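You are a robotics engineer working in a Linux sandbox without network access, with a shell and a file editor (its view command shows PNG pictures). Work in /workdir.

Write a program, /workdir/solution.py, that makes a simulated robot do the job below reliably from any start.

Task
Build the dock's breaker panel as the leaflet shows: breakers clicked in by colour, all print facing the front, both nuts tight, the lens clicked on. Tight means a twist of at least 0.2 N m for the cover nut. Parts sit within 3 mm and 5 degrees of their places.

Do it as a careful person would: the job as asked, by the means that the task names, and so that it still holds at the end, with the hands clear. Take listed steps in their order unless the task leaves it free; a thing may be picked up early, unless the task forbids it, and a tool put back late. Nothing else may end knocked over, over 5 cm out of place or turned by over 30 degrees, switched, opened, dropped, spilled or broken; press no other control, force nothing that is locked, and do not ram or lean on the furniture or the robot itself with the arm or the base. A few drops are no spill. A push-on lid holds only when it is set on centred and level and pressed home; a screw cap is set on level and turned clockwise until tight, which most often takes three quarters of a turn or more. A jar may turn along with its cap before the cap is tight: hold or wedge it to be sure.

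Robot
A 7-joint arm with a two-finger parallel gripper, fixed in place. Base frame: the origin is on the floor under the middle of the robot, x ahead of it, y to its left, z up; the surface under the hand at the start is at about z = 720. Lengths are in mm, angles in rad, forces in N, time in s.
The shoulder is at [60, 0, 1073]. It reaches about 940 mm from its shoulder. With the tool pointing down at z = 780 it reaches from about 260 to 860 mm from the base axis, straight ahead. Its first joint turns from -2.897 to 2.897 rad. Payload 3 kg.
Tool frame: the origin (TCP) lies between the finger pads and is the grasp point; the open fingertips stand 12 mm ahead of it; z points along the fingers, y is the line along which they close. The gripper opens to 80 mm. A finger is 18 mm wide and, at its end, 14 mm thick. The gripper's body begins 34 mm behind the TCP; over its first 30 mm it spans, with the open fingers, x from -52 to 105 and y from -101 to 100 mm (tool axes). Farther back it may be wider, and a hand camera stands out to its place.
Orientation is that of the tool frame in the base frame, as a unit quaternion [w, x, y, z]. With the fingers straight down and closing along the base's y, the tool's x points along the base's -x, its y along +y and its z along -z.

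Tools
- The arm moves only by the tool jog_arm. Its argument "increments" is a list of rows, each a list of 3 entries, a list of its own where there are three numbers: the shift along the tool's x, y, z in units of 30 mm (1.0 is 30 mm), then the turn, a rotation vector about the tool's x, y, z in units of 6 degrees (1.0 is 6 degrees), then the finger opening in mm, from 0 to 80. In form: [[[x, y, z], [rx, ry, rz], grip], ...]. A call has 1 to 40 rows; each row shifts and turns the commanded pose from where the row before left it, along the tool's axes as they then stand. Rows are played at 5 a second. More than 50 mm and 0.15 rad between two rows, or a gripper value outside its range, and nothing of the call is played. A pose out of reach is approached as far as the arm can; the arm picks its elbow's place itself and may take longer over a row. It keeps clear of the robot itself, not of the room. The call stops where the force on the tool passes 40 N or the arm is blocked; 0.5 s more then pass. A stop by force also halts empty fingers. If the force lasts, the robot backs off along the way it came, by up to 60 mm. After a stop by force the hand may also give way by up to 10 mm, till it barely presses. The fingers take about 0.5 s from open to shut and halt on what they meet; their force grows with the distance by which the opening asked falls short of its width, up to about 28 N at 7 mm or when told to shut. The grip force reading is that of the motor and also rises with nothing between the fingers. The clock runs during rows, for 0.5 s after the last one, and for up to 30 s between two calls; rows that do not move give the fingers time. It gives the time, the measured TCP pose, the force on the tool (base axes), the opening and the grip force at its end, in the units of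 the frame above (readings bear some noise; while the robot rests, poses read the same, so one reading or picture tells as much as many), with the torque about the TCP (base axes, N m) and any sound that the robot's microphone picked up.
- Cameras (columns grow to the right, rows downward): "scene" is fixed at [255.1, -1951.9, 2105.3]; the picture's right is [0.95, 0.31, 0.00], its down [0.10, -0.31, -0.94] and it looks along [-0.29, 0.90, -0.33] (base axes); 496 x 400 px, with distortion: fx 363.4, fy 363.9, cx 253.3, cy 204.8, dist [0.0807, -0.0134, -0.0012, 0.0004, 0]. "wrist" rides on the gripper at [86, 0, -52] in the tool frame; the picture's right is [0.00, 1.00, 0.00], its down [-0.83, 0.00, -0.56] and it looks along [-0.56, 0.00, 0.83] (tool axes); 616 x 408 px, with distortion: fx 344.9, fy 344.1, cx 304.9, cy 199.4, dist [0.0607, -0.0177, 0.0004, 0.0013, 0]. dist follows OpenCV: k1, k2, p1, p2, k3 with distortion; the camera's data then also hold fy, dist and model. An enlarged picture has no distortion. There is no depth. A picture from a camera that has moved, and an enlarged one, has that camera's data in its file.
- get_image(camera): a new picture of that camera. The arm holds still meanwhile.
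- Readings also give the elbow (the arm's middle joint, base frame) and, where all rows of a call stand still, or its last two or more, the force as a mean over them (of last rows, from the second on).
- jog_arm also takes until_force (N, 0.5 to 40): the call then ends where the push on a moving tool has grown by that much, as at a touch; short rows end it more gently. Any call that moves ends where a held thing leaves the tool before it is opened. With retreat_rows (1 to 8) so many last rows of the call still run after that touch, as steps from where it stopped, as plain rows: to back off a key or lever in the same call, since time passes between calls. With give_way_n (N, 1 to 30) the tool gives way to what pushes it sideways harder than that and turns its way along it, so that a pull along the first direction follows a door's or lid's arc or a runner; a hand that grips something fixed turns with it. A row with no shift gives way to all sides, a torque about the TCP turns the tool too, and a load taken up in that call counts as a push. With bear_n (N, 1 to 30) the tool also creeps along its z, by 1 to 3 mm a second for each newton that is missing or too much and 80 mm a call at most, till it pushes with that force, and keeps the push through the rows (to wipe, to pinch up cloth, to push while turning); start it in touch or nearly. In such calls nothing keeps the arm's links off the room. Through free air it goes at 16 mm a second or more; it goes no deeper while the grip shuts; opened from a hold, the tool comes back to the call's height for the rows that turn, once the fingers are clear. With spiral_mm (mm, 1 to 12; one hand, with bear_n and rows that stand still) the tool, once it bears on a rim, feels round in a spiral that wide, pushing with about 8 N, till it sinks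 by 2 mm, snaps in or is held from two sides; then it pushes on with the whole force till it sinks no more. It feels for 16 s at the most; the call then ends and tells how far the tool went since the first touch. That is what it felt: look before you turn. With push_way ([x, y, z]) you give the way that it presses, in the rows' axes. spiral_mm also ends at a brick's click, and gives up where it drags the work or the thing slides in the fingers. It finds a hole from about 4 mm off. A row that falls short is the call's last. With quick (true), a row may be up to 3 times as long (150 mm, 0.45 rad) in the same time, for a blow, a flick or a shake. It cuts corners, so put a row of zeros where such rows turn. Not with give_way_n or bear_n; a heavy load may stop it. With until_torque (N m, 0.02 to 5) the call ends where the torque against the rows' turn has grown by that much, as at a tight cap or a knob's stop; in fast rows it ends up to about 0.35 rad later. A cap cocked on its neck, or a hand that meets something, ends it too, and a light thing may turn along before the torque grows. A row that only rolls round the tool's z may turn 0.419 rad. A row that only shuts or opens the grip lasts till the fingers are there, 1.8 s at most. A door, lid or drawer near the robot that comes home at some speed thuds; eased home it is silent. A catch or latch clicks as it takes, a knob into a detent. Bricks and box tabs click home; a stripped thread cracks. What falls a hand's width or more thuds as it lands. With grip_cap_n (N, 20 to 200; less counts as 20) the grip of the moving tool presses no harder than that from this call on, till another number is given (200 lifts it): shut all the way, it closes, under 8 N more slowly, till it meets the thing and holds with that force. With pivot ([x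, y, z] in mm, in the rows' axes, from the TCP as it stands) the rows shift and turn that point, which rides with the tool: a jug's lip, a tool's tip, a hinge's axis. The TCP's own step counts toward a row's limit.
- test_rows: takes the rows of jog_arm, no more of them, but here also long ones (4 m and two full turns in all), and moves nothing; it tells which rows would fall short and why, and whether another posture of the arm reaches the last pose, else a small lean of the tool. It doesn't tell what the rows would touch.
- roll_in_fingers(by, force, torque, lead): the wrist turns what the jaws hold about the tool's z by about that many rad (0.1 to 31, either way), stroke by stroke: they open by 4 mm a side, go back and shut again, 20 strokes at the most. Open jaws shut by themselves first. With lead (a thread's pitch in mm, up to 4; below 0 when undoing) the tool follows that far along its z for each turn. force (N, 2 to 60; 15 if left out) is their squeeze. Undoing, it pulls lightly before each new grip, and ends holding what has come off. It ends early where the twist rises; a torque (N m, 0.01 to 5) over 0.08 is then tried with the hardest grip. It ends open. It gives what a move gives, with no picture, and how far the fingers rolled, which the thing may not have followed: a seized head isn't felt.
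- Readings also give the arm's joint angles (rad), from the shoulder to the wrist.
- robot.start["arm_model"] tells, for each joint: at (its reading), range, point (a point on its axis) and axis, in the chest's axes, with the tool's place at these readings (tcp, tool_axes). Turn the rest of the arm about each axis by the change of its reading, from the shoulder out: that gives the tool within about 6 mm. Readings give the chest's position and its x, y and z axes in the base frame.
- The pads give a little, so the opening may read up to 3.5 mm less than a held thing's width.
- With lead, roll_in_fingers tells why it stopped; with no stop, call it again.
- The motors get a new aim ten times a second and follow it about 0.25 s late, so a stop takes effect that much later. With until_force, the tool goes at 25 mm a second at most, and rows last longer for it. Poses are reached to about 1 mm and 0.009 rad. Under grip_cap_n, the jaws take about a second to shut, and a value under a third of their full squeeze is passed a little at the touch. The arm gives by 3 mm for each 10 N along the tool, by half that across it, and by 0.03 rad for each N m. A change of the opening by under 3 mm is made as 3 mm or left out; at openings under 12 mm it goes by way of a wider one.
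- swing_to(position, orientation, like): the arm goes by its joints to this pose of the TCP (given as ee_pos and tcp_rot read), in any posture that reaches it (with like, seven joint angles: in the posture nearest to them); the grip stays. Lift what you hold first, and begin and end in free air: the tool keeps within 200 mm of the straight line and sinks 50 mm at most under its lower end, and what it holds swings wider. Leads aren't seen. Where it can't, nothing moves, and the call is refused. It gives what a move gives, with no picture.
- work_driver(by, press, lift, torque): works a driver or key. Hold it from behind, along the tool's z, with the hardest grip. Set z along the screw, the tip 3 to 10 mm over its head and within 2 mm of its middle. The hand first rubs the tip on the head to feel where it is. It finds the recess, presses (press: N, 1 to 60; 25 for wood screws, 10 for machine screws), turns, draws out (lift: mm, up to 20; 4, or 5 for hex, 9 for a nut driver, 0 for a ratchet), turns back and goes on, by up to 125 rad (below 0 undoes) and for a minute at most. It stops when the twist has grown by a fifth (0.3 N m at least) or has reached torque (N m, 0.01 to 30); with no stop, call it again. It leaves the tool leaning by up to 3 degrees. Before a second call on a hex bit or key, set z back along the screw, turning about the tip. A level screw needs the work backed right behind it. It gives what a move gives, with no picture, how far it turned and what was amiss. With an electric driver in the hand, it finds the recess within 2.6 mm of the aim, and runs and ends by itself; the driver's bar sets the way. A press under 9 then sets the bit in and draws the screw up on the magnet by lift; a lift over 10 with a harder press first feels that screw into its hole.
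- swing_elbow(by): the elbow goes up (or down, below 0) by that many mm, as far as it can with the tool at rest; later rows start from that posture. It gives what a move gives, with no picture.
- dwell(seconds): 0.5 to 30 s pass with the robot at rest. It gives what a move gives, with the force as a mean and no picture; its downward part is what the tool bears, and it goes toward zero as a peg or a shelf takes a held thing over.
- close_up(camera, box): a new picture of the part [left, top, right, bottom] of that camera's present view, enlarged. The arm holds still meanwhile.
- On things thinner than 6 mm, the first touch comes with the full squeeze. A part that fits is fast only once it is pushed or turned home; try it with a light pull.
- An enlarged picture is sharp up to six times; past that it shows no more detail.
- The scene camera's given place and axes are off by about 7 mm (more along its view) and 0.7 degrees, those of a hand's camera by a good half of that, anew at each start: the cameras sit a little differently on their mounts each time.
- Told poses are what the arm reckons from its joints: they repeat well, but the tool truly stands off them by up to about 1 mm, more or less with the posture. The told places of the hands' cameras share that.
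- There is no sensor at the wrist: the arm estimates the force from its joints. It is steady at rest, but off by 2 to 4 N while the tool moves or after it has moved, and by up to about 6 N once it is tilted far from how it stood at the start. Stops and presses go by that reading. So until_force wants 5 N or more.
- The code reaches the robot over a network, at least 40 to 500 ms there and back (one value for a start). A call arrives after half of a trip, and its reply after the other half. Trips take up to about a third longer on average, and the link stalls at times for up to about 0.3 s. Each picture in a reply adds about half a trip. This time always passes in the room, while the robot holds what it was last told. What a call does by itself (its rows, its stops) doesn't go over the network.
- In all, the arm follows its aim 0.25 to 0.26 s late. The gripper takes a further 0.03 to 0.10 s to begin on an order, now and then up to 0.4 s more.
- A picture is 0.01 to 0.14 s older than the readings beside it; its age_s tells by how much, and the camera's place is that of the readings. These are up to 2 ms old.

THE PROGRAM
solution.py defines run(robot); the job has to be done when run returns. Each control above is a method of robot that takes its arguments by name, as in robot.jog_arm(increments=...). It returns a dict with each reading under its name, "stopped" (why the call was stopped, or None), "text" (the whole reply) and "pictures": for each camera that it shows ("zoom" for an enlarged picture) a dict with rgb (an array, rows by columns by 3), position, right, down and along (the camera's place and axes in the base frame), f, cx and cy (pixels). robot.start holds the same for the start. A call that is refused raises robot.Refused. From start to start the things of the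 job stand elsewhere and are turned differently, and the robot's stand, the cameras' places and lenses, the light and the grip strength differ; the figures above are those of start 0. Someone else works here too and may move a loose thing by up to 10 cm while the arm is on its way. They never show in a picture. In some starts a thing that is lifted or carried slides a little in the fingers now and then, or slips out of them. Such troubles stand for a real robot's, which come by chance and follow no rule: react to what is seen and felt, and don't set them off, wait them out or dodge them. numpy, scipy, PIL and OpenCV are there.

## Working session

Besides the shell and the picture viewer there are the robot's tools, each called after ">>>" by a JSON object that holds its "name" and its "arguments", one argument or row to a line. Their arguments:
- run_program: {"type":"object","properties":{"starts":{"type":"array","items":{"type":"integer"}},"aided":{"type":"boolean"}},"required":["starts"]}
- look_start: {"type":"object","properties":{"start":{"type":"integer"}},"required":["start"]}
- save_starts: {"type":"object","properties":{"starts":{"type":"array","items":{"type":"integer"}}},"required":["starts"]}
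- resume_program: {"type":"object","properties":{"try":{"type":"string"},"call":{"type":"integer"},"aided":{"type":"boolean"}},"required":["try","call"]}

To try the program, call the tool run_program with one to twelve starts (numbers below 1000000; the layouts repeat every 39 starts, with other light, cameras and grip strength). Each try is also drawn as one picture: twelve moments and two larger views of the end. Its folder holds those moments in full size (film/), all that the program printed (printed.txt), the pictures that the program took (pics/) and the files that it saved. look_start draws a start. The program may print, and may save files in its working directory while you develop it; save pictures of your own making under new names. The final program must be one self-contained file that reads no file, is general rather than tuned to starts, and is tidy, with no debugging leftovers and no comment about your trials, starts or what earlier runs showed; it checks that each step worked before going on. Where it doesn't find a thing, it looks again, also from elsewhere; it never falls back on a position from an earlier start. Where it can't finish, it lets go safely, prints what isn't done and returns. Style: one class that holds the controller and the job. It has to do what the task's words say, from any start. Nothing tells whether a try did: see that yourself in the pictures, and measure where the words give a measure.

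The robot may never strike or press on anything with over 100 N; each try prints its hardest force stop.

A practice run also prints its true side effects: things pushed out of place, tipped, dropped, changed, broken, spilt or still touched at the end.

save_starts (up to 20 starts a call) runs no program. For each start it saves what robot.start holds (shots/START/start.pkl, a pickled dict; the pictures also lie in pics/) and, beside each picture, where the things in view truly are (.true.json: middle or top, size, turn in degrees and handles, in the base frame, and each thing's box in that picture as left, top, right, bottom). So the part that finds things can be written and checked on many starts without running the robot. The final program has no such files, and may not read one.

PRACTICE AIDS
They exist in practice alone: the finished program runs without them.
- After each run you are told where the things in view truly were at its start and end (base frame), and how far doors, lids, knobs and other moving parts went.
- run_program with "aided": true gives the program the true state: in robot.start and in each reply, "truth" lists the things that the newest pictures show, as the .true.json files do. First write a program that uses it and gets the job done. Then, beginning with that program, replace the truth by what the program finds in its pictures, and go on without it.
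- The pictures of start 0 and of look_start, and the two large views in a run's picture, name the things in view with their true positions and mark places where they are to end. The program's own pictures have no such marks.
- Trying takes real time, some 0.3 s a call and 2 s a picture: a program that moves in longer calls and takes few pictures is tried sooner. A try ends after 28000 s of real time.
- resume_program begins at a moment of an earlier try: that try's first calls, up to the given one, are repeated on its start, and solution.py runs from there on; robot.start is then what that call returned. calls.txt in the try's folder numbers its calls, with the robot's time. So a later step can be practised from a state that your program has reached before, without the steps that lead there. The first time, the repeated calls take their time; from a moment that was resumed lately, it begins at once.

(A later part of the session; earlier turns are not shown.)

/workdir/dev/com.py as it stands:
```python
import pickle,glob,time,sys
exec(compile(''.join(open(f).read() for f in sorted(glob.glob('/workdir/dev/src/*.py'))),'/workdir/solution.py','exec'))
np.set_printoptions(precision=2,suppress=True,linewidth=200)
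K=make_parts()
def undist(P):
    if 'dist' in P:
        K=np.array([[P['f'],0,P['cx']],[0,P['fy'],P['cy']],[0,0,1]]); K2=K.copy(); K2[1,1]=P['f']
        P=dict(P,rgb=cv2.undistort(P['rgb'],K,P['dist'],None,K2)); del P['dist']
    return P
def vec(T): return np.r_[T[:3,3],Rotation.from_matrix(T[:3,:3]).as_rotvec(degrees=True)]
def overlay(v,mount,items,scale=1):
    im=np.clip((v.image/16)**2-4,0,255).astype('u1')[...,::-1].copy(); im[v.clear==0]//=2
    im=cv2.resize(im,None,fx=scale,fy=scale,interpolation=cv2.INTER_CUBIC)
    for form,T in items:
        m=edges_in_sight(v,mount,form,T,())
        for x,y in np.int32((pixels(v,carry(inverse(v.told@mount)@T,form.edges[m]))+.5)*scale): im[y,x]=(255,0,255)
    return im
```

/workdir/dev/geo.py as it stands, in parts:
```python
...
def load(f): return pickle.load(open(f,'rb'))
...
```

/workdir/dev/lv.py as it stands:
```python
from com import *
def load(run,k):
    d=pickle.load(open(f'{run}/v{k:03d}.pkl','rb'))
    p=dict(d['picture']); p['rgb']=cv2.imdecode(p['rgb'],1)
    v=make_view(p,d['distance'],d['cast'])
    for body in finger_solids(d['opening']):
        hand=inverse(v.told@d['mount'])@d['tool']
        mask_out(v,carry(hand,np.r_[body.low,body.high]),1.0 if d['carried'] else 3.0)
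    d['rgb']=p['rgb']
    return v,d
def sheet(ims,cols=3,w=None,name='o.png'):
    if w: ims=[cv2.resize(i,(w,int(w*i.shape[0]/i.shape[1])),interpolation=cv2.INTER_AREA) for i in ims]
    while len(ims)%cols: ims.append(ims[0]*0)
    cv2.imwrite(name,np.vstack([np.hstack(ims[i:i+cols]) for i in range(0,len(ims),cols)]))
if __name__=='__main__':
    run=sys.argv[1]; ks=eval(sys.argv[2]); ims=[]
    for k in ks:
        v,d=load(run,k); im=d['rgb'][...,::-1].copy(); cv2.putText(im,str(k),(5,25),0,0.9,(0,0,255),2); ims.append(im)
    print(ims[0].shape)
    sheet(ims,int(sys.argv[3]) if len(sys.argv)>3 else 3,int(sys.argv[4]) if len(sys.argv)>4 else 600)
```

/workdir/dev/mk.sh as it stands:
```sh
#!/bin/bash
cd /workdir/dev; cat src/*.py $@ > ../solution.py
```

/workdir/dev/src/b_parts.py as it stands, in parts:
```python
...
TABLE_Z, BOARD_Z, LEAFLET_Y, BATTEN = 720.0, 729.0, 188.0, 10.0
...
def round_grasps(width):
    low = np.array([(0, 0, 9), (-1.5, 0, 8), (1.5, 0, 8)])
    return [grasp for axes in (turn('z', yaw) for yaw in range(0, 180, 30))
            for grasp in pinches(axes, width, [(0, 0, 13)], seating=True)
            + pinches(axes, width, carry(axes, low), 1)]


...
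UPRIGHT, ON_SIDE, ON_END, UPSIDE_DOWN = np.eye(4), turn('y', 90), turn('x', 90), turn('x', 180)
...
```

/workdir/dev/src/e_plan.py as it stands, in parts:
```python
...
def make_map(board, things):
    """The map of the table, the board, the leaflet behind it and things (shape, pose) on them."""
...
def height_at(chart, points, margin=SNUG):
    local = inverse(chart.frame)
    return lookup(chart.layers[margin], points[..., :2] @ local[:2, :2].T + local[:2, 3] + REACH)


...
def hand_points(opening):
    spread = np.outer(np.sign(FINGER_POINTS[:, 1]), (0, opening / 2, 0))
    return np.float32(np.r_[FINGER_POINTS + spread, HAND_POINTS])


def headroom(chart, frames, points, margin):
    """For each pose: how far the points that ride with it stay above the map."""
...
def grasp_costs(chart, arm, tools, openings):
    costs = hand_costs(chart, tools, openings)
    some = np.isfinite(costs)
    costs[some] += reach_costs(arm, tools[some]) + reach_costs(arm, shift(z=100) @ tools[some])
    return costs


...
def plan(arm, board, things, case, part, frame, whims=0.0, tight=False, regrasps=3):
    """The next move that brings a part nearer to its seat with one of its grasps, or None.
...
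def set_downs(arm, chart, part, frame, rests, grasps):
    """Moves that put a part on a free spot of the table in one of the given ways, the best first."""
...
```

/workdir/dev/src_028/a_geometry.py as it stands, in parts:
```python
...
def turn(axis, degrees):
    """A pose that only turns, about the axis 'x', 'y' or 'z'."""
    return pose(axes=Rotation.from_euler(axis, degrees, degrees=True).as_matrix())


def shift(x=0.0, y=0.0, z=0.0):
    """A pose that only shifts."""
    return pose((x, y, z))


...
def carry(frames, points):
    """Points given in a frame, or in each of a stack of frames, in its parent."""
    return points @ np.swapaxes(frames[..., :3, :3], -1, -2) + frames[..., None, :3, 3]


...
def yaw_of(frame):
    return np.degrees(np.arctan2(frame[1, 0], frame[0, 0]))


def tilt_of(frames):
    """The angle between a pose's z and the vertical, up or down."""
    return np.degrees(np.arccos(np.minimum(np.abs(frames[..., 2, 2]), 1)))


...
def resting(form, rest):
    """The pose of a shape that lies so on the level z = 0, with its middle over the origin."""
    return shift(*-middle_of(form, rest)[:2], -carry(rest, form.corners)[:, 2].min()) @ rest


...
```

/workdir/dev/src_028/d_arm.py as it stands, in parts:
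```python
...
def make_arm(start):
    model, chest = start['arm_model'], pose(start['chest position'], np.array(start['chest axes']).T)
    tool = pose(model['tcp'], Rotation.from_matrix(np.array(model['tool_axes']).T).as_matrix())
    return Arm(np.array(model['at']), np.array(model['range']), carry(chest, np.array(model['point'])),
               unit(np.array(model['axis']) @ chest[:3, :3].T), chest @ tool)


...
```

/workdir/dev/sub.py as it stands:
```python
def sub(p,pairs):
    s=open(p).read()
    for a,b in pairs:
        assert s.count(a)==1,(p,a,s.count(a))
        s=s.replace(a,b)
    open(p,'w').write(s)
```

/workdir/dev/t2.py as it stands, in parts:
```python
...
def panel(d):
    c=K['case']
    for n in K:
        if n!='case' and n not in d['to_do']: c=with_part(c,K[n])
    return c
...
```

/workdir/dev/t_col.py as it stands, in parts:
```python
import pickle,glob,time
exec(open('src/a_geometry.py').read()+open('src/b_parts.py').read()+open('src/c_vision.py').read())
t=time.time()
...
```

```bash
cd /workdir/dev; cat t_all.py; cat > l8.py <<'E'
from com import *
st=pickle.load(open('../shots/6/start.pkl','rb')); arm=make_arm(st)
board=turn('z',15)@shift(640,0,BOARD_Z)@turn('z',-90)
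for n in ('lens','back nut'):
  P=K[n]
  for by in (0,7,20):
    ok={}
    for nm,rest in (('down',UPSIDE_DOWN),('side',ON_END),('side2',ON_END@turn('z',180)),('up',UPRIGHT)):
        F=board@shift(0,-200,-9)@turn('z',by)@resting(P.shape,rest); ch=make_map(board,[(P.shape,F)])
        T=F@P.grasps.holds; good=(T[:,2,2]<-.5)&(abs(T[:,2,1])<.4)
        r=np.full(len(T),-99.); r[good]=headroom(ch,T[good],hand_points(P.grasps.openings[0]),FAIR); ok[nm]=r
    for a,b in (('down','side'),('side','up')):
        m=np.minimum(ok[a],ok[b]); print(n,by,a,b,np.sort(m)[::-1][:12:2])
E
python l8.py
```

```text
from t2 import *
import json
rng=np.random.default_rng(int(sys.argv[2]))
for s in eval(sys.argv[1]):
    st=pickle.load(open(f'../shots/{s}/start.pkl','rb')); arm=make_arm(st)
    L=[t for f in glob.glob(f'../shots/{s}/**/*.true.json',recursive=True) for t in (lambda j:j if isinstance(j,list) else j.get('things',j.get('truth')))(json.load(open(f)))]
    c=[t for t in L if t['name']=='panel cover'][0]; B=shift(*c['centre'][:2],729)@turn('z',c['yaw'])@shift(-280,-60)
    for n in (sys.argv[3].split(',') if len(sys.argv)>3 else ['main breaker','surge module','green breaker','ground bar','neutral bar','back nut','lens']):
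        names=list(K); C=panel(dict(to_do=names[names.index(n):])); things=[(C.shape,B)]+[(K['cover'].shape,B@shift(280,60,10))]*(names.index(n)<names.index('cover')); part=K[n]
        for r,(rest,_) in enumerate(part.rests[1:]):
            F=B@shift(rng.uniform(-330,-190),rng.uniform(-80,100))@turn('z',rng.uniform(0,360))@resting(part.shape,rest@turn('z',rng.choice([0,180]))); out=[]; t0=time.time()
            for k in range(7):
                mv=plan(arm,B,things,B,part,F) or plan(arm,B,things,B,part,F,tight=True) or plan_fishing(arm,B,things,part,F,rng)
                if not mv: out.append('NONE'); break
                out.append(f"{mv.kind} w{mv.width:.0f} {tilt_of(F@mv.pick):.0f}>{tilt_of(mv.goal@mv.hold):.0f}"); F=mv.goal
                if mv.kind=='seat': break
            print('' if mv and mv.kind=='seat' else 'FAIL',s,n,r,', '.join(out),'%.0fs'%(time.time()-t0),flush=True)
lens 0 down side [ 0.78 -0.59 -1.08 -2.27 -2.72 -3.53]
lens 0 side up [-1.58 -3.02 -3.74 -4.34 -4.74 -5.06]
lens 7 down side [-0.69 -1.72 -2.31 -2.72 -3.53 -3.7 ]
lens 7 side up [-2.72 -3.88 -4.99 -5.19 -5.46 -6.  ]
lens 20 down side [-1.72 -3.44 -4.13 -5.53 -5.75 -5.98]
lens 20 side up [-3.86 -4.86 -5.19 -6.1  -6.58 -6.83]
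back nut 0 down side [ 2.94  0.48 -0.52 -1.98 -2.98 -3.11]
back nut 0 side up [-0.92 -2.42 -3.22 -3.92 -4.72 -5.1 ]
back nut 7 down side [-0.03 -1.65 -2.62 -3.03 -3.15 -3.62]
back nut 7 side up [-2.42 -3.22 -4.72 -5.1  -5.52 -5.99]
back nut 20 down side [-2.62 -3.25 -3.62 -4.87 -5.25 -5.47]
back nut 20 side up [-3.92 -4.72 -5.2  -6.2  -6.22 -6.89]
```

```bash
cd /workdir/dev; cat > l8.py <<'E'
from com import *
board=turn('z',15)@shift(640,0,BOARD_Z)@turn('z',-90)
P=K['lens']; ok={}; tl={}; who={}
for nm,rest in (('down',UPSIDE_DOWN),('side',ON_END),('up',UPRIGHT)):
    F=board@shift(0,-320,-9)@resting(P.shape,rest); ch=make_map(board,[(P.shape,F)])
    T=F@P.grasps.holds; good=(T[:,2,2]<-.5)&(abs(T[:,2,1])<.4)
    r=np.full(len(T),-99.); pts=hand_points(P.grasps.openings[0]); r[good]=headroom(ch,T[good],pts,FAIR); ok[nm]=r; tl[nm]=tilt_of(T); who[nm]=(T,ch)
for a,b in (('down','side'),('side','up')):
    m=np.minimum(ok[a],ok[b])
    for k in np.argsort(-m)[:12]:
        w=[pts[(lambda p:(p[:,2]-height_at(who[x][1],p,FAIR)).argmin())(carry(who[x][0][k],pts))] for x in (a,b)]
        print(a,b,'%.1f %.1f'%(ok[a][k],ok[b][k]),'%.0f %.0f'%(tl[a][k],tl[b][k]),*w)
E
python l8.py
```

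```text
down side 3.8 2.7 35 55 [  9.   -29.94  12.  ] [-53.    36.36 -45.  ]
down side 2.8 1.2 35 55 [  9.   -29.94  12.  ] [-53.    36.36 -45.  ]
down side 1.4 1.0 35 55 [  9.   -29.94  12.  ] [-53.    36.36 -45.  ]
down side 3.8 -0.3 35 55 [  9.   -29.94  12.  ] [-53.    36.36 -45.  ]
down side 0.4 -0.5 35 55 [  9.   -29.94  12.  ] [-53.    36.36 -45.  ]
down side -1.1 -0.8 35 55 [  9.   -29.94  12.  ] [-53.    36.36 -45.  ]
down side 2.1 -1.6 50 40 [ -9.   -19.07  12.  ] [ 96.  -12.8 -49. ]
down side -1.7 8.2 55 35 [-53.    36.36 -45.  ] [  9.   -29.94  12.  ]
down side -1.7 5.2 55 35 [-53.    36.36 -45.  ] [  9.   -29.94  12.  ]
down side 1.4 -2.0 35 55 [  9.   -29.94  12.  ] [-53.    36.36 -45.  ]
down side -2.1 -2.3 35 55 [  9.   -29.94  12.  ] [-53.    36.36 -45.  ]
down side -2.7 6.7 55 35 [-53.    36.36 -45.  ] [  9.   -29.94  12.  ]
side up 2.7 2.9 55 35 [-53.    36.36 -45.  ] [  9.   -29.94  12.  ]
side up 1.2 3.9 55 35 [-53.    36.36 -45.  ] [  9.   -29.94  12.  ]
side up 1.0 0.5 55 35 [-53.    36.36 -45.  ] [  9.   -29.94  12.  ]
side up -0.3 2.9 55 35 [-53.    36.36 -45.  ] [  9.   -29.94  12.  ]
side up -0.5 1.5 55 35 [-53.    36.36 -45.  ] [  9.   -29.94  12.  ]
side up -1.6 1.2 40 50 [ 96.  -12.8 -49. ] [ -9.   -19.07  12.  ]
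side up 6.7 -1.6 35 55 [  9.   -29.94  12.  ] [-53.    36.36 -45.  ]
side up -1.7 3.8 55 35 [-53.    36.36 -45.  ] [  9.   -29.94  12.  ]
side up -0.8 -2.0 55 35 [-53.    36.36 -45.  ] [  9.   -29.94  12.  ]
side up -2.0 0.5 55 35 [-53.    36.36 -45.  ] [  9.   -29.94  12.  ]
side up -2.3 -1.0 55 35 [-53.    36.36 -45.  ] [  9.   -29.94  12.  ]
side up 8.2 -2.6 35 55 [  9.   -29.94  12.  ] [-53.    36.36 -45.  ]
```

```bash
cd /workdir/dev; cat > l8.py <<'E'
from t2 import *
import json
s=6
st=pickle.load(open(f'../shots/{s}/start.pkl','rb')); arm=make_arm(st)
L=[t for f in glob.glob(f'../shots/{s}/**/*.true.json',recursive=True) for t in (lambda j:j if isinstance(j,list) else j.get('things',j.get('truth')))(json.load(open(f)))]
c=[t for t in L if t['name']=='panel cover'][0]; B=shift(*c['centre'][:2],729)@turn('z',c['yaw'])@shift(-280,-60); print(B[:3,3],yaw_of(B))
C=panel(dict(to_do=['lens'])); things=[(C.shape,B)]; P=K['lens']
for x in (-400,-240,-80,80,240,400):
    o=[]
    for yaw in range(0,180,30):
        F=B@shift(x,-175,-9)@turn('z',yaw)@resting(P.shape,UPSIDE_DOWN); ch=make_map(B,things+[(P.shape,F)])
        cs=P.grasps.costs+grasp_costs(ch,arm,F@P.grasps.picks,P.grasps.openings)
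        mv=set_downs(arm,make_map(B,things),P,F,[ON_END,ON_END@turn('z',180)],P.grasps._replace(costs=cs))
        o.append('%d/%d'%(sum(bool(plan(arm,B,things,B,P,m.goal,regrasps=1)) for m in mv[:8]),len(mv)))
    print(x,o,flush=True)
E
timeout 550 python l8.py
```

```text
[565. -40. 729.] -89.99999999999999
-400 ['0/0', '0/8', '0/0', '0/8', '0/0', '0/0']
-240 ['0/0', '0/0', '0/8', '0/16', '0/0', '0/0']
-80 ['0/0', '0/8', '0/8', '0/0', '0/0', '0/0']
80 ['0/8', '0/8', '0/8', '0/0', '0/0', '0/0']
240 ['0/8', '0/8', '0/8', '0/8', '0/0', '0/0']
400 ['0/8', '0/8', '0/0', '0/0', '0/0', '0/16']
```

```bash
cd /workdir/dev; python - <<'E'
from sub import sub
sub('src/b_parts.py',[("    low = np.array([(0, 0, 9), (-1.5, 0, 8), (1.5, 0, 8)])","    centres = np.array([(0, 0, 9), (-1.5, 0, 8), (1.5, 0, 8), (0, 0, 13), (0, 0, 3.5)])"),("carry(axes, low)","carry(axes, centres)")])
E
timeout 250 python l8.py > a.txt & timeout 500 python t_all.py "[6,1,22,4]" 2 "back nut,lens"; wait; cat a.txt
```

```text
 6 back nut 0 rest w25 55>35, seat w25 0>0 4s
 6 back nut 1 rest w25 55>35, rest w25 55>35, seat w25 0>0 8s
 6 lens 0 rest w24 55>35, seat w24 0>0 4s
 6 lens 1 rest w24 55>35, rest w24 55>35, seat w24 0>0 9s
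 1 back nut 0 rest w25 55>35, seat w25 0>0 4s
 1 back nut 1 rest w25 0>0, rest w25 55>35, rest w25 55>35, seat w25 0>0 21s
 1 lens 0 rest w24 0>0, rest w24 55>35, seat w24 0>0 8s
 1 lens 1 rest w24 55>35, rest w24 55>35, seat w24 0>0 9s
 22 back nut 0 rest w25 55>35, seat w25 0>0 4s
 22 back nut 1 rest w25 0>0, rest w25 55>35, rest w25 55>35, seat w25 0>0 19s
 22 lens 0 rest w24 0>0, rest w24 55>35, seat w24 0>0 8s
 22 lens 1 rest w24 55>35, rest w24 55>35, seat w24 0>0 9s
 4 back nut 0 rest w25 55>35, seat w25 0>0 4s
 4 back nut 1 rest w25 55>35, rest w25 55>35, seat w25 0>0 8s
 4 lens 0 rest w24 35>55, seat w24 0>0 4s
 4 lens 1 rest w24 0>0, rest w24 55>35, rest w24 55>35, seat w24 0>0 14s
[565. -40. 729.] -89.99999999999999
-400 ['3/8', '1/16', '0/0', '2/10', '0/0', '0/0']
-240 ['3/8', '0/0', '2/10', '3/20', '3/8', '3/8']
-80 ['0/0', '1/8', '2/10', '0/0', '3/8', '0/0']
80 ['1/8', '3/10', '3/10', '0/0', '4/8', '0/0']
240 ['3/10', '3/10', '3/10', '3/18', '4/8', '0/0']
400 ['3/10', '1/8', '0/0', '4/8', '0/0', '3/18']
```

```bash
cd /workdir/dev; ./mk.sh log.py drop2.py; python -m py_compile ../solution.py && echo ok; df -h /workdir | tail -1; free -m | head -2
```

```text
ok
/dev/vda        252G  4.2G   78G   6% /
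               total        used        free      shared  buff/cache   available
Mem:            3984         347        3389          13         477        3636
```

>>> {"name": "run_program", "arguments": {
  "starts": [162,164,166,167,168,169]
}}

```text
start 162: the program ran to its end; ended at 1830 s after 643 calls; force stops 0; side effects: none; picture: runs/029_start162/film.png
truly, at the start (base frame, mm): neutral bar middle [661.0, 304.0, 737.0], turned -114.0 degrees; ground bar middle [699.0, 3.0, 737.0], turned 135.0 degrees; panel cover middle [625.0, -320.0, 752.0], turned -90.0 degrees; double breaker middle [590.0, 295.0, 753.0], turned -90.0 degrees; surge module middle [457.0, 102.0, 741.0], turned 170.0 degrees; red breaker middle [497.0, 295.0, 753.0], turned -90.0 degrees; yellow breaker middle [590.0, 218.0, 753.0], turned -90.0 degrees; blue breaker middle [497.0, 225.0, 753.0], turned -90.0 degrees; green breaker middle [590.0, 155.0, 753.0], turned -90.0 degrees; cover nut middle [497.0, -390.0, 737.0], turned -90.0 degrees; cover nut middle [497.0, -320.0, 737.0], turned -90.0 degrees; lamp lens middle [517.0, -239.0, 737.0], turned -1.0 degrees; dock panel case middle [565.0, -40.0, 756.0], turned -90.0 degrees; dock panel parts board middle [595.0, -50.0, 729.0], turned -90.0 degrees; dock panel leaflet middle [867.0, 133.0, 853.0], turned -92.0 degrees
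truly, at the end (base frame, mm): 
truly, parts that move: moth block drawer slides from 0 (shut) to 270 (open) mm: 0 at the start, 0 to 0 on the way, 0 at the end; soap bar drawer slides from 0 (shut) to 270 (open) mm: 0 at the start, 0 to 0 on the way, 0 at the end
Beginning anew with the cover: it slipped out of the fingers.
Beginning anew with the front nut: it slipped out of the fingers.
Beginning anew with the front nut: it slipped out of the fingers.
Beginning anew with the back nut: it slipped out of the fingers.
Beginning anew with the back nut: it slipped out of the fingers.
Beginning anew with the lens: it slipped out of the fingers.
Beginning anew with the lens: it slipped out of the fingers.
Beginning anew with the lens: it slipped out of the fingers.
Beginning anew with the lens: things have been moved.
Beginning anew with the lens: things have been moved.
Beginning anew with the lens: things have been moved.
Beginning anew with the lens: the fingers missed it.
FAILED lens the lens is not to be seen
The panel is built.

start 164: the program ran to its end; ended at 966 s after 483 calls; force stops 0; side effects: none; picture: runs/029_start164/film.png
truly, at the start (base frame, mm): neutral bar middle [707.0, 244.0, 737.0], turned 2.0 degrees; ground bar middle [715.0, 50.0, 737.0], turned -90.0 degrees; panel cover middle [675.0, -420.0, 752.0], turned -90.0 degrees; double breaker middle [640.0, 195.0, 753.0], turned -90.0 degrees; surge module middle [528.0, 58.0, 741.0], turned -135.0 degrees; yellow breaker middle [640.0, 118.0, 753.0], turned -90.0 degrees; green breaker middle [640.0, 55.0, 753.0], turned -90.0 degrees; cover nut middle [547.0, -490.0, 737.0], turned -90.0 degrees; cover nut middle [547.0, -420.0, 737.0], turned -90.0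 degrees; lamp lens middle [547.0, -350.0, 737.0], turned -90.0 degrees; dock panel case middle [615.0, -140.0, 756.0], turned -90.0 degrees
truly, at the end (base frame, mm): neutral bar middle [707.0, 244.0, 737.0], turned 2.0 degrees; ground bar middle [715.0, 50.0, 737.0], turned -90.0 degrees; panel cover middle [616.0, -140.0, 778.0], turned -90.0 degrees; double breaker middle [640.0, 195.0, 753.0], turned -90.0 degrees; surge module middle [528.0, 58.0, 741.0], turned -137.0 degrees; red breaker middle [547.0, 195.0, 753.0], turned -90.0 degrees; yellow breaker middle [640.0, 118.0, 753.0], turned -90.0 degrees; blue breaker middle [547.0, 125.0, 753.0], turned -90.0 degrees; green breaker middle [640.0, 55.0, 753.0], turned -90.0 degrees; cover nut middle [559.0, -37.0, 782.0], turned -133.0 degrees; lamp lens middle [668.0, -45.0, 777.0], turned -165.0 degrees; dock panel case middle [615.0, -140.0, 756.0], turned -90.0 degrees; dock panel parts board middle [645.0, -150.0, 729.0], turned -90.0 degrees; dock panel leaflet middle [914.0, 31.0, 853.0], turned -92.0 degrees; yellow t-shirt middle [928.0, -360.0, 726.0], its own corners (two of the hem, then the upper outer ends) [[804.0, -194.0, 722.0], [804.0, -526.0, 722.0], [907.0, -429.0, 725.0], [912.0, -291.0, 725.0]], the middle of its top edge [828.0, -360.0, 726.0], 52% lying open
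truly, parts that move: moth block drawer slides from 0 (shut) to 270 (open) mm: 0 at the start, 0 to 0 on the way, 0 at the end; soap bar drawer slides from 0 (shut) to 270 (open) mm: 0 at the start, 0 to 0 on the way, 0 at the end
Beginning anew with the cover: it slipped out of the fingers.
Beginning anew with the front nut: it slipped out of the fingers.
Beginning anew with the front nut: it slipped out of the fingers.
Beginning anew with the back nut: it slipped out of the fingers.
Beginning anew with the back nut: it slipped out of the fingers.
Beginning anew with the back nut: it slipped out of the fingers.
Beginning anew with the back nut: things have been moved.
Beginning anew with the back nut: things have been moved.
Beginning anew with the lens: it slipped out of the fingers.
Beginning anew with the lens: it slipped out of the fingers.
Beginning anew with the lens: it slipped out of the fingers.
The panel is built.

start 166: the program ran to its end; ended at 1584 s after 775 calls; force stops 5, the hardest at 40 N; side effects: none; picture: runs/029_start166/film.png
truly, at the start (base frame, mm): neutral bar middle [714.0, 220.0, 737.0], turned -65.0 degrees; ground bar middle [746.0, 35.0, 737.0], turned -49.0 degrees; panel cover middle [675.0, -420.0, 752.0], turned -90.0 degrees; double breaker middle [640.0, 195.0, 753.0], turned -90.0 degrees; surge module middle [535.0, 33.0, 741.0], turned 173.0 degrees; red breaker middle [547.0, 195.0, 753.0], turned -90.0 degrees; yellow breaker middle [640.0, 118.0, 753.0], turned -90.0 degrees; blue breaker middle [547.0, 125.0, 753.0], turned -90.0 degrees; green breaker middle [640.0, 55.0, 753.0], turned -90.0 degrees; cover nut middle [547.0, -490.0, 737.0], turned -90.0 degrees; cover nut middle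 [547.0, -420.0, 737.0], turned -90.0 degrees; lamp lens middle [547.0, -350.0, 737.0], turned -90.0 degrees
truly, at the end (base frame, mm): neutral bar middle [717.0, 221.0, 737.0], turned -65.0 degrees; ground bar middle [749.0, 36.0, 737.0], turned -49.0 degrees; panel cover middle [418.0, -303.0, 733.0], turned -91.0 degrees; double breaker middle [643.0, 196.0, 753.0], turned -90.0 degrees; surge module middle [537.0, 34.0, 741.0], turned 171.0 degrees; red breaker middle [550.0, 196.0, 753.0], turned -90.0 degrees; yellow breaker middle [643.0, 119.0, 753.0], turned -90.0 degrees; blue breaker middle [550.0, 126.0, 753.0], turned -90.0 degrees; green breaker middle [643.0, 56.0, 753.0], turned -90.0 degrees; cover nut middle [675.0, -241.0, 782.0], turned 163.0 degrees; cover nut middle [563.0, -34.0, 782.0], turned 165.0 degrees; lamp lens middle [413.0, -464.0, 728.0], turned -130.0 degrees; dock panel case middle [619.0, -137.0, 756.0], turned -90.0 degrees
truly, parts that move: soap bar drawer slides from 0 (shut) to 270 (open) mm: 0 at the start, 0 to 0 on the way, 0 at the end; moth block drawer slides from 0 (shut) to 270 (open) mm: 0 at the start, 0 to 0 on the way, 0 at the end
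Beginning anew with the cover: it slipped out of the fingers.
Beginning anew with the cover: things have been moved.
Beginning anew with the cover: the fingers cannot get at it.
Beginning anew with the cover: the fingers cannot get at it.
Beginning anew with the cover: the fingers cannot get at it.
Beginning anew with the cover: the fingers cannot get at it.
Beginning anew with the cover: the fingers cannot get at it.
Beginning anew with the cover: the fingers cannot get at it.
FAILED cover too many mishaps
Beginning anew with the front nut: it slipped out of the fingers.
Beginning anew with the back nut: it slipped out of the fingers.
Beginning anew with the back nut: it slipped out of the fingers.
Beginning anew with the lens: it slipped out of the fingers.
Beginning anew with the lens: it slipped out of the fingers.
Beginning anew with the lens: things have been moved.
Beginning anew with the lens: it slipped out of the fingers.
Beginning anew with the lens: it does not find its way in.
Beginning anew with the lens: it does not find its way in.
Beginning anew with the lens: it does not find its way in.
Beginning anew with the lens: it does not find its way in.
FAILED lens too many mishaps
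The panel is built.

start 167: the program ran to its end; ended at 1062 s after 476 calls; force stops 0; side effects: none; picture: runs/029_start167/film.png
truly, at the start (base frame, mm): neutral bar middle [368.0, 723.0, 737.0], turned 146.0 degrees; panel cover middle [774.0, 251.0, 752.0], turned -45.0 degrees; double breaker middle [315.0, 661.0, 753.0], turned -45.0 degrees; surge module middle [331.0, 454.0, 741.0], turned -166.0 degrees; red breaker middle [256.0, 591.0, 741.0], turned -1.0 degrees; yellow breaker middle [369.0, 607.0, 753.0], turned -45.0 degrees; blue breaker middle [298.0, 546.0, 753.0], turned -45.0 degrees; green breaker middle [414.0, 562.0, 753.0], turned -45.0 degrees; cover nut middle [733.0, 111.0, 737.0], turned -45.0 degrees; cover nut middle [684.0, 161.0, 737.0], turned -45.0 degrees; lamp lens middle [641.0, 190.0, 737.0], turned -65.0 degrees; dock panel case middle [534.0, 407.0, 756.0], turned -45.0 degrees; dock panel parts board middle [562.0, 421.0, 729.0], turned -45.0 degrees
truly, at the end (base frame, mm): neutral bar middle [368.0, 723.0, 737.0], turned 146.0 degrees; ground bar middle [470.0, 612.0, 737.0], turned -45.0 degrees; panel cover middle [534.0, 406.0, 778.0], turned -45.0 degrees; double breaker middle [315.0, 661.0, 753.0], turned -45.0 degrees; surge module middle [331.0, 454.0, 741.0], turned -167.0 degrees; red breaker middle [256.0, 591.0, 741.0], turned 1.0 degrees; yellow breaker middle [369.0, 607.0, 753.0], turned -45.0 degrees; blue breaker middle [298.0, 546.0, 753.0], turned -45.0 degrees; green breaker middle [414.0, 562.0, 753.0], turned -45.0 degrees; cover nut middle [422.0, 440.0, 782.0], turned -62.0 degrees; lamp lens middle [503.0, 510.0, 777.0], turned -87.0 degrees; dock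 panel case middle [534.0, 406.0, 756.0], turned -45.0 degrees; dock panel parts board middle [562.0, 421.0, 729.0], turned -45.0 degrees; dock panel leaflet middle [604.0, 759.0, 853.0], turned -46.0 degrees; yellow t-shirt middle [911.0, 472.0, 726.0], its own corners (two of the hem, then the upper outer ends) [[706.0, 503.0, 722.0], [941.0, 267.0, 722.0], [944.0, 409.0, 725.0], [851.0, 509.0, 725.0]], the middle of its top edge [840.0, 402.0, 726.0], 52% lying open
truly, parts that move: moth block drawer slides from 0 (shut) to 270 (open) mm: 0 at the start, 0 to 0 on the way, 0 at the end; soap bar drawer slides from 0 (shut) to 270 (open) mm: 0 at the start, 0 to 0 on the way, 0 at the end
Beginning anew with the cover: it slipped out of the fingers.
Beginning anew with the front nut: it slipped out of the fingers.
Beginning anew with the front nut: things have been moved.
Beginning anew with the front nut: things have been moved.
Beginning anew with the front nut: things have been moved.
Beginning anew with the front nut: it slipped out of the fingers.
Beginning anew with the back nut: it slipped out of the fingers.
Beginning anew with the back nut: it slipped out of the fingers.
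Beginning anew with the lens: it slipped out of the fingers.
Beginning anew with the lens: it slipped out of the fingers.
Beginning anew with the lens: things have been moved.
Beginning anew with the lens: it slipped out of the fingers.
The panel is built.

start 168: the program ran to its end; ended at 1368 s after 570 calls; force stops 0; side effects: none; picture: runs/029_start168/film.png
truly, at the start (base frame, mm): neutral bar middle [354.0, 740.0, 737.0], turned -9.0 degrees; ground bar middle [557.0, 578.0, 737.0], turned 51.0 degrees; panel cover middle [704.0, 322.0, 752.0], turned -45.0 degrees; double breaker middle [244.0, 732.0, 753.0], turned -45.0 degrees; surge module middle [108.0, 614.0, 732.0], turned -2.0 degrees; red breaker middle [178.0, 666.0, 753.0], turned -45.0 degrees; yellow breaker middle [299.0, 677.0, 753.0], turned -45.0 degrees; blue breaker middle [203.0, 620.0, 741.0], turned -90.0 degrees; green breaker middle [343.0, 633.0, 753.0], turned -45.0 degrees; cover nut middle [663.0, 182.0, 737.0], turned -45.0 degrees; cover nut middle [589.0, 251.0, 737.0], turned 3.0 degrees; lamp lens middle [545.0, 283.0, 737.0], turned -88.0 degrees; dock panel case middle [463.0, 477.0, 756.0], turned -45.0 degrees; dock panel parts board middle [492.0, 491.0, 729.0], turned -45.0 degrees
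truly, at the end (base frame, mm): neutral bar middle [354.0, 740.0, 737.0], turned -9.0 degrees; ground bar middle [557.0, 578.0, 737.0], turned 51.0 degrees; panel cover middle [464.0, 477.0, 778.0], turned -45.0 degrees; double breaker middle [244.0, 732.0, 753.0], turned -45.0 degrees; surge module middle [108.0, 614.0, 732.0], turned -2.0 degrees; red breaker middle [178.0, 666.0, 753.0], turned -45.0 degrees; yellow breaker middle [299.0, 677.0, 753.0], turned -45.0 degrees; blue breaker middle [203.0, 620.0, 741.0], turned -92.0 degrees; green breaker middle [343.0, 633.0, 753.0], turned -45.0 degrees; cover nut middle [576.0, 444.0, 782.0], turned -121.0 degrees; cover nut middle [43.0, 619.0, 732.0], turned 164.0 degrees; lamp lens middle [434.0, 582.0, 777.0], turned 118.0 degrees; dock panel case middle [463.0, 477.0, 756.0], turned -45.0 degrees; dock panel parts board middle [492.0, 491.0, 729.0], turned -45.0 degrees; dock panel leaflet middle [543.0, 825.0, 853.0], turned -40.0 degrees; yellow t-shirt middle [840.0, 543.0, 726.0], its own corners (two of the hem, then the upper outer ends) [[635.0, 573.0, 722.0], [870.0, 338.0, 722.0], [874.0, 480.0, 725.0], [780.0, 580.0, 725.0]], the middle of its top edge [770.0, 472.0, 726.0], 52% lying open
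truly, parts that move: moth block drawer slides from 0 (shut) to 270 (open) mm: 0 at the start, 0 to 0 on the way, 0 at the end; soap bar drawer slides from 0 (shut) to 270 (open) mm: 0 at the start, 0 to 0 on the way, 0 at the end
Beginning anew with the cover: it slipped out of the fingers.
Beginning anew with the front nut: it slipped out of the fingers.
Beginning anew with the front nut: the fingers missed it.
Beginning anew with the front nut: it slipped out of the fingers.
Beginning anew with the front nut: things have been moved.
Beginning anew with the front nut: things have been moved.
Beginning anew with the front nut: things have been moved.
Beginning anew with the front nut: things have been moved.
Beginning anew with the front nut: things have been moved.
FAILED front nut too many mishaps
Beginning anew with the back nut: it slipped out of the fingers.
Beginning anew with the lens: it slipped out of the fingers.
Beginning anew with the lens: it slipped out of the fingers.
Beginning anew with the lens: it slipped out of the fingers.
Beginning anew with the lens: things have been moved.
The panel is built.

start 169: the program ran to its end; ended at 957 s after 423 calls; force stops 0; side effects: none; picture: runs/029_start169/film.png
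truly, at the start (base frame, mm): neutral bar middle [461.0, 724.0, 737.0], turned 83.0 degrees; ground bar middle [590.0, 621.0, 737.0], turned 143.0 degrees; panel cover middle [810.0, 286.0, 752.0], turned -45.0 degrees; double breaker middle [350.0, 696.0, 753.0], turned -45.0 degrees; surge module middle [508.0, 296.0, 732.0], turned 126.0 degrees; red breaker middle [284.0, 631.0, 753.0], turned -45.0 degrees; yellow breaker middle [405.0, 642.0, 753.0], turned -45.0 degrees; blue breaker middle [321.0, 577.0, 741.0], turned -154.0 degrees; green breaker middle [449.0, 597.0, 753.0], turned -45.0 degrees; cover nut middle [769.0, 146.0, 737.0], turned -45.0 degrees; cover nut middle [719.0, 196.0, 737.0], turned -45.0 degrees; lamp lens middle [648.0, 250.0, 737.0], turned 16.0 degrees
truly, at the end (base frame, mm): neutral bar middle [461.0, 724.0, 737.0], turned 83.0 degrees; ground bar middle [590.0, 621.0, 737.0], turned 143.0 degrees; panel cover middle [569.0, 443.0, 778.0], turned -45.0 degrees; double breaker middle [350.0, 697.0, 753.0], turned -45.0 degrees; surge module middle [508.0, 296.0, 732.0], turned 126.0 degrees; red breaker middle [284.0, 631.0, 753.0], turned -45.0 degrees; yellow breaker middle [405.0, 642.0, 753.0], turned -45.0 degrees; blue breaker middle [321.0, 578.0, 741.0], turned -156.0 degrees; green breaker middle [449.0, 598.0, 753.0], turned -45.0 degrees; cover nut middle [682.0, 409.0, 782.0], turned -111.0 degrees; cover nut middle [457.0, 475.0, 782.0], turned 26.0 degrees; lamp lens middle [539.0, 547.0, 777.0], turned 145.0 degrees; dock panel case middle [569.0, 442.0, 756.0], turned -45.0 degrees; dock panel parts board middle [598.0, 456.0, 729.0], turned -45.0 degrees; dock panel leaflet middle [655.0, 777.0, 853.0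], turned -46.0 degrees; yellow t-shirt middle [946.0, 508.0, 726.0], its own corners (two of the hem, then the upper outer ends) [[741.0, 538.0, 722.0], [976.0, 302.0, 722.0], [980.0, 444.0, 725.0], [886.0, 545.0, 725.0]], the middle of its top edge [876.0, 437.0, 726.0], 52% lying open
Beginning anew with the cover: it slipped out of the fingers.
Beginning anew with the front nut: it slipped out of the fingers.
Beginning anew with the front nut: it slipped out of the fingers.
Beginning anew with the back nut: it slipped out of the fingers.
Beginning anew with the lens: it slipped out of the fingers.
Beginning anew with the lens: it slipped out of the fingers.
Beginning anew with the lens: it slipped out of the fingers.
Beginning anew with the lens: things have been moved.
Beginning anew with the lens: the fingers missed it.
The panel is built.
```

```bash
cd /workdir/dev; F='locate|held|!!!|DROP|pick|drag|set_down|! '; echo 166; awk '/install cover/{f=1} /install front/{f=0} f' ../runs/029_start166/log.txt | grep -E "$F" | sed -E 's/ (t|cpu|MB)=[0-9]+//g; s/^ +//' | cut -c1-130 | head -24; echo 168; awk '/install front/{f=1} /install back/{f=0} f' ../runs/029_start168/log.txt | grep -E "$F" | sed -E 's/ (t|cpu|MB)=[0-9]+//g; s/^ +//; s/front nut//' | cut -c1-130 | head -60
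```

```text
166
v12 locate cover 0.71 (280.3 60.2 9.0 y-0.0 t0.3) moved 1.0 0
v14 locate front nut 0.57 (279.2 -67.8 -0.2 y106.2 t0.1) moved 0.5 1
v16 locate back nut 0.56 (349.4 -67.9 0.0 y104.5 t0.2) moved 0.4 2
v18 locate lens 0.50 (209.4 -68.1 0.5 y114.1 t0.1) moved 0.3 14
pick cover Move(w12 o23 seat=seat goal(0.0 -0.0 36.0 y0.0 t0.0))
v19 locate cover 0.73 (280.1 60.9 9.7 y-0.1 t0.2) moved 1.0 0
DROP cover f=0.79 (54.2 28.7 96.7 y0.0 t0.1)
!!! insert it slipped out of the fingers
v21 locate cover 0.17 (36.0 23.6 11.5 y0.6 t1.4) moved 89.9 1
v23 locate cover ANYHOW 0.72 (40.3 19.6 39.8 y-1.0 t11.5) moved 64.6 12
pick cover Move(w12 o66 seat=fish goal(161.5 -197.9 18.0 y-1.1 t11.5))
v24 locate cover 0.62 (39.6 20.0 40.1 y-1.0 t11.6) moved 0.8 0
set_down (161.5 -197.9 18.0 y-1.1 t11.5)
v25 held 0.66 [ 0.03  0.48 -1.    0.17  0.02  0.05]
v27 locate cover 0.35 (162.2 -197.1 1.2 y-0.7 t5.2) moved 16.9 10
v29 locate cover ANYHOW 0.38 (163.5 -196.7 -5.7 y-1.5 t3.7) moved 23.7 10
v34 locate cover 0.33 (154.1 -189.9 8.0 y-1.4 t0.9) 
v36 locate cover 0.20 (159.3 -192.1 8.4 y-1.5 t1.5) moved 5.7 1
v38 locate cover ANYHOW 0.41 (163.0 -196.5 -7.3 y-1.3 t2.1) moved 18.9 2
pick cover Move(w12 o23 seat=seat goal(0.0 -0.0 36.0 y0.0 t0.0))
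v39 locate cover 0.25 (162.8 -196.3 -9.2 y-1.2 t0.3) moved 1.9 2
!!! pick things have been moved
v41 locate cover 0.30 (161.1 -196.8 3.4 y-0.9 t3.2) moved 10.8 2
v43 locate cover ANYHOW 0.45 (162.9 -197.0 -6.8 y178.8 t179.7) moved 0.7 178
168
pick  Move(w25 o36 seat=seat goal(-103.2 -55.9 39.2 y-0.0 t0.0))
v33 locate  0.66 (248.4 -71.2 0.0 y93.5 t0.1) moved 0.1 1
DROP  f=0.62 (29.0 -36.3 91.6 y35.3 t0.1)
!!! insert it slipped out of the fingers
v35 locate  0.22 (-9.9 -78.2 12.4 y180.0 t90.1) moved 87.2 90
v37 locate  ANYHOW 0.63 (15.3 -37.2 51.8 y179.4 t89.6) moved 54.9 90
pick  Move(w12 o30 seat=fish goal(-234.3 -180.7 4.0 y45.1 t89.6))
v38 locate  0.61 (15.2 -37.3 51.7 y0.3 t89.6) moved 0.1 0
set_down (-234.3 -180.7 4.0 y45.1 t89.6)
v39 held 0.41 [-2.27  0.18  3.05  0.   12.22  0.  ]
v41 locate  0.63 (-236.7 -183.1 4.1 y42.0 t90.7) moved 3.3 4
pick  Move(w12 o30 seat=fish goal(-236.3 -182.1 4.2 y26.9 t90.7))
v42 locate  0.71 (-237.2 -182.5 4.1 y42.1 t90.6) moved 0.7 0
!!! pick the fingers missed it
v44 locate  0.64 (-303.7 -138.6 -9.1 y-35.8 t0.2) moved 80.8 91
pick  Move(w25 o36 seat=rest goal(-400.0 -200.0 -9.0 y-150.0 t0.0))
v45 locate  0.66 (-304.1 -138.2 -8.9 y84.8 t0.2) moved 0.5 1
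set_down (-400.0 -200.0 -9.0 y-150.0 t0.0)
v46 held 0.63 [ 0.37  0.49  0.49  0.03  0.   -0.  ]
pick  Move(w25 o36 seat=seat goal(-103.2 -55.9 39.2 y-0.0 t0.0))
v47 locate  0.65 (-401.3 -198.8 -8.9 y-150.1 t0.1) moved 1.7 0
DROP  f=0.92 (-127.4 -60.5 98.1 y-11.3 t0.1)
!!! insert it slipped out of the fingers
v49 locate  0.62 (-130.5 -60.2 11.8 y-89.8 t86.8) moved 86.2 87
pick  Move(w12 o30 seat=fish goal(-162.0 -182.8 3.4 y-133.2 t86.8))
v50 locate  0.63 (-130.6 -60.2 11.8 y-26.1 t86.8) moved 0.1 2
set_down (-162.0 -182.8 3.4 y-133.2 t86.8)
v51 held 0.38 [ 2.48 -0.12 -1.3   0.01  0.01 -0.  ]
! stopped in row 8: touch  (-160.1 -174.0 9.6 y-106.2 t174.7) op 25.0  
v53 locate  0.58 (-161.8 -181.5 3.7 y-140.0 t87.3) moved 1.4 2
pick  Move(w12 o30 seat=fish goal(-236.2 -207.1 3.4 y-95.0 t87.3))
v54 locate  0.61 (-161.8 -181.1 3.5 y-143.1 t87.5) moved 0.4 1
set_down (-236.2 -207.1 3.4 y-95.0 t87.3)
v55 held 0.57 [-0.95  0.21 -0.46 -0.01 -0.01 -0.  ]
v57 locate  0.67 (-231.6 -204.2 4.0 y-150.1 t90.1) moved 5.4 4
pick  Move(w12 o32 seat=fish goal(-165.7 -180.7 3.6 y17.3 t90.1))
v58 locate  0.54 (-232.1 -204.5 3.8 y84.9 t90.0) moved 0.6 1
set_down (-165.7 -180.7 3.6 y17.3 t90.1)
v59 held 0.39 [ 0.69 -0.37 -0.17  0.    0.   -0.  ]
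! stopped in row 7: touch  (-155.5 -169.8 10.5 y-141.4 t173.9) op 25.0  
v61 locate  0.66 (-165.0 -178.9 3.4 y25.7 t90.3) moved 1.9 4
pick  Move(w25 o36 seat=rest goal(400.0 -175.0 7.1 y-60.0 t180.0))
v62 locate  0.70 (-165.5 -179.0 3.5 y10.1 t90.2) moved 0.5 0
set_down (400.0 -175.0 7.1 y-60.0 t180.0)
v63 held 0.54 [ 0.53  0.13  1.61  0.    0.01 -0.  ]
pick  Move(w25 o36 seat=rest goal(328.0 -175.0 3.6 y-90.0 t90.0))
v64 locate  0.69 (400.0 -175.2 -9.3 y-66.9 t0.0) moved 16.4 180
!!! pick things have been moved
v66 locate  0.53 (400.3 -174.8 7.0 y-6.5 t179.9) moved 16.3 180
pick  Move(w25 o36 seat=rest goal(328.0 -175.0 3.6 y90.0 t90.0))
v67 locate  0.75 (399.7 -175.0 -9.5 y112.7 t0.1) moved 16.5 180
!!! pick things have been moved
v69 locate  0.54 (400.3 -174.9 7.1 y173.8 t179.8) moved 16.6 180
pick  Move(w25 o36 seat=rest goal(328.0 -175.0 3.6 y-90.0 t90.0))
v70 locate  0.67 (400.6 -175.5 -9.3 y-7.9 t0.2) moved 16.4 180
!!! pick things have been moved
v72 locate  0.54 (400.4 -174.8 7.2 y83.6 t179.8) moved 16.5 180
pick  Move(w25 o36 seat=rest goal(400.0 -175.0 7.1 y180.0 t180.0))
v73 locate  0.55 (400.2 -174.9 7.3 y83.0 t179.8) moved 0.2 1
set_down (400.0 -175.0 7.1 y180.0 t180.0)
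```

```bash
cd /workdir/dev; F='locate|held|!!!|DROP|pick|drag|set_down|! '; awk '/install lens/{f=1} f' ../runs/029_start162/log.txt | grep -E "$F" | sed -E 's/ (t|cpu|MB)=[0-9]+//g; s/^ +//; s/lens//' | cut -c1-130 | sed -n 12,58p
```

```text
v78 locate  0.61 (400.3 -176.0 -8.7 y-39.4 t0.1) moved 1.1 9
DROP  f=1.00 (-94.6 51.8 98.8 y0.1 t0.2)
!!! insert it slipped out of the fingers
v80 locate  0.10 (-156.8 -81.6 3.6 y139.3 t7.9) moved 175.6 13
v82 locate  ANYHOW 0.67 (-94.9 51.8 40.8 y-57.2 t0.9) moved 58.2 3
pick  Move(w24 o34 seat=seat goal(-95.0 51.8 39.2 y0.2 t0.0))
v83 locate  0.72 (-94.6 52.0 40.8 y1.6 t0.8) moved 0.4 1
DROP  f=0.42 (-94.9 51.3 110.6 y1.0 t0.4)
!!! insert it slipped out of the fingers
v85 locate  0.41 (-124.5 194.6 2.5 y40.6 t90.1) moved 143.4 90
v87 locate  ANYHOW 0.28 (-121.2 190.4 7.8 y-31.9 t179.4) moved 136.3 179
v92 locate  0.33 (-117.6 194.8 2.8 y-42.2 t90.2) 
v94 locate  0.29 (-129.5 185.2 6.9 y121.4 t86.7) moved 15.8 163
v96 locate  ANYHOW 0.32 (-120.8 191.8 17.3 y-141.2 t168.4) moved 15.2 80
v96 locate  0.37 (-121.2 191.2 -4.0 y-109.3 t5.7) 
v98 locate  0.31 (-121.3 190.9 14.0 y-130.0 t176.9) moved 18.0 173
v100 locate  ANYHOW 0.24 (-121.2 190.2 8.1 y-161.6 t178.5) moved 12.2 176
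v100 locate  ANYHOW 0.36 (27.8 -1.7 21.2 y89.5 t63.6) 
v102 locate  0.18 (26.6 0.7 20.6 y90.1 t72.3) moved 2.8 9
v104 locate  ANYHOW 0.22 (-47.6 120.6 13.5 y-95.4 t27.5) moved 143.9 61
v104 locate  ANYHOW 0.37 (53.1 -0.7 19.6 y-90.6 t119.7) 
v106 locate  0.18 (52.4 1.0 19.2 y-88.9 t119.7) moved 1.9 2
v108 locate  ANYHOW 0.21 (-48.0 121.2 13.0 y16.8 t39.9) moved 158.5 123
v113 locate  0.40 (-120.7 190.4 3.9 y17.6 t80.8) 
v115 locate  0.27 (-118.0 173.5 9.5 y178.6 t97.2) moved 18.0 161
v117 locate  ANYHOW 0.43 (-121.0 191.4 -5.0 y8.1 t21.8) moved 9.0 66
pick  Move(w24 o28 seat=rest goal(400.0 -175.0 -8.9 y-0.0 t0.0))
v118 locate  0.51 (-122.2 195.1 3.0 y6.6 t90.0) moved 9.0 73
!!! pick things have been moved
v120 locate  0.30 (-123.6 196.2 1.7 y17.7 t84.9) moved 2.2 12
v122 locate  ANYHOW 0.33 (-120.4 195.6 -1.0 y-5.4 t56.7) moved 4.4 35
v127 locate  0.27 (-120.4 192.8 -8.4 y-73.2 t9.0) 
v129 locate  0.24 (-126.1 194.1 1.9 y52.2 t84.3) moved 11.9 83
v131 locate  ANYHOW 0.41 (-120.9 189.7 6.0 y-144.2 t14.5) moved 14.7 23
pick  Move(w24 o34 seat=rest goal(400.0 -175.0 -8.9 y-30.0 t0.0))
v132 locate  0.49 (-121.0 194.0 5.7 y-2.5 t88.5) moved 4.4 102
!!! pick things have been moved
v134 locate  0.35 (-125.8 193.3 1.7 y56.4 t82.3) moved 6.3 59
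v136 locate  ANYHOW 0.38 (-120.8 191.3 -4.2 y-163.2 t19.8) moved 10.3 70
v141 locate  0.38 (-120.9 192.1 -5.0 y-91.5 t9.8) 
v143 locate  0.31 (-124.7 195.7 0.5 y28.4 t83.4) moved 7.6 77
v145 locate  ANYHOW 0.43 (-120.5 191.2 -5.0 y18.1 t21.5) moved 1.0 16
pick  Move(w12 o28 seat=fish goal(-397.0 -174.4 -4.9 y-128.4 t21.4))
v146 locate  0.59 (-120.4 193.7 4.5 y-11.8 t85.0) moved 9.8 69
!!! pick things have been moved
v148 locate  0.34 (-125.7 193.5 1.5 y53.4 t82.0) moved 6.1 65
v150 locate  ANYHOW 0.37 (-121.0 191.4 -4.5 y-64.3 t21.1) moved 9.3 64
```

```bash
cd /workdir/dev; cat > l9.py <<'E'
from lv import *
ims=[]
for run,ks in eval(sys.argv[1]):
    for k in ks:
        im=load(glob.glob('../runs/'+run)[0],k)[1]['rgb'][...,::-1].copy(); cv2.putText(im,run[-3:]+' '+str(k),(5,25),0,0.9,(0,0,255),2); ims.append(cv2.resize(im,(616,410)))
sheet(ims,int(sys.argv[2]),int(sys.argv[3]))
E
python l9.py "[('029*166',[21,26,27]),('029*168',[62,64,66]),('029*162',[93,118,146])]" 3 480
```

```text
(no output)
```

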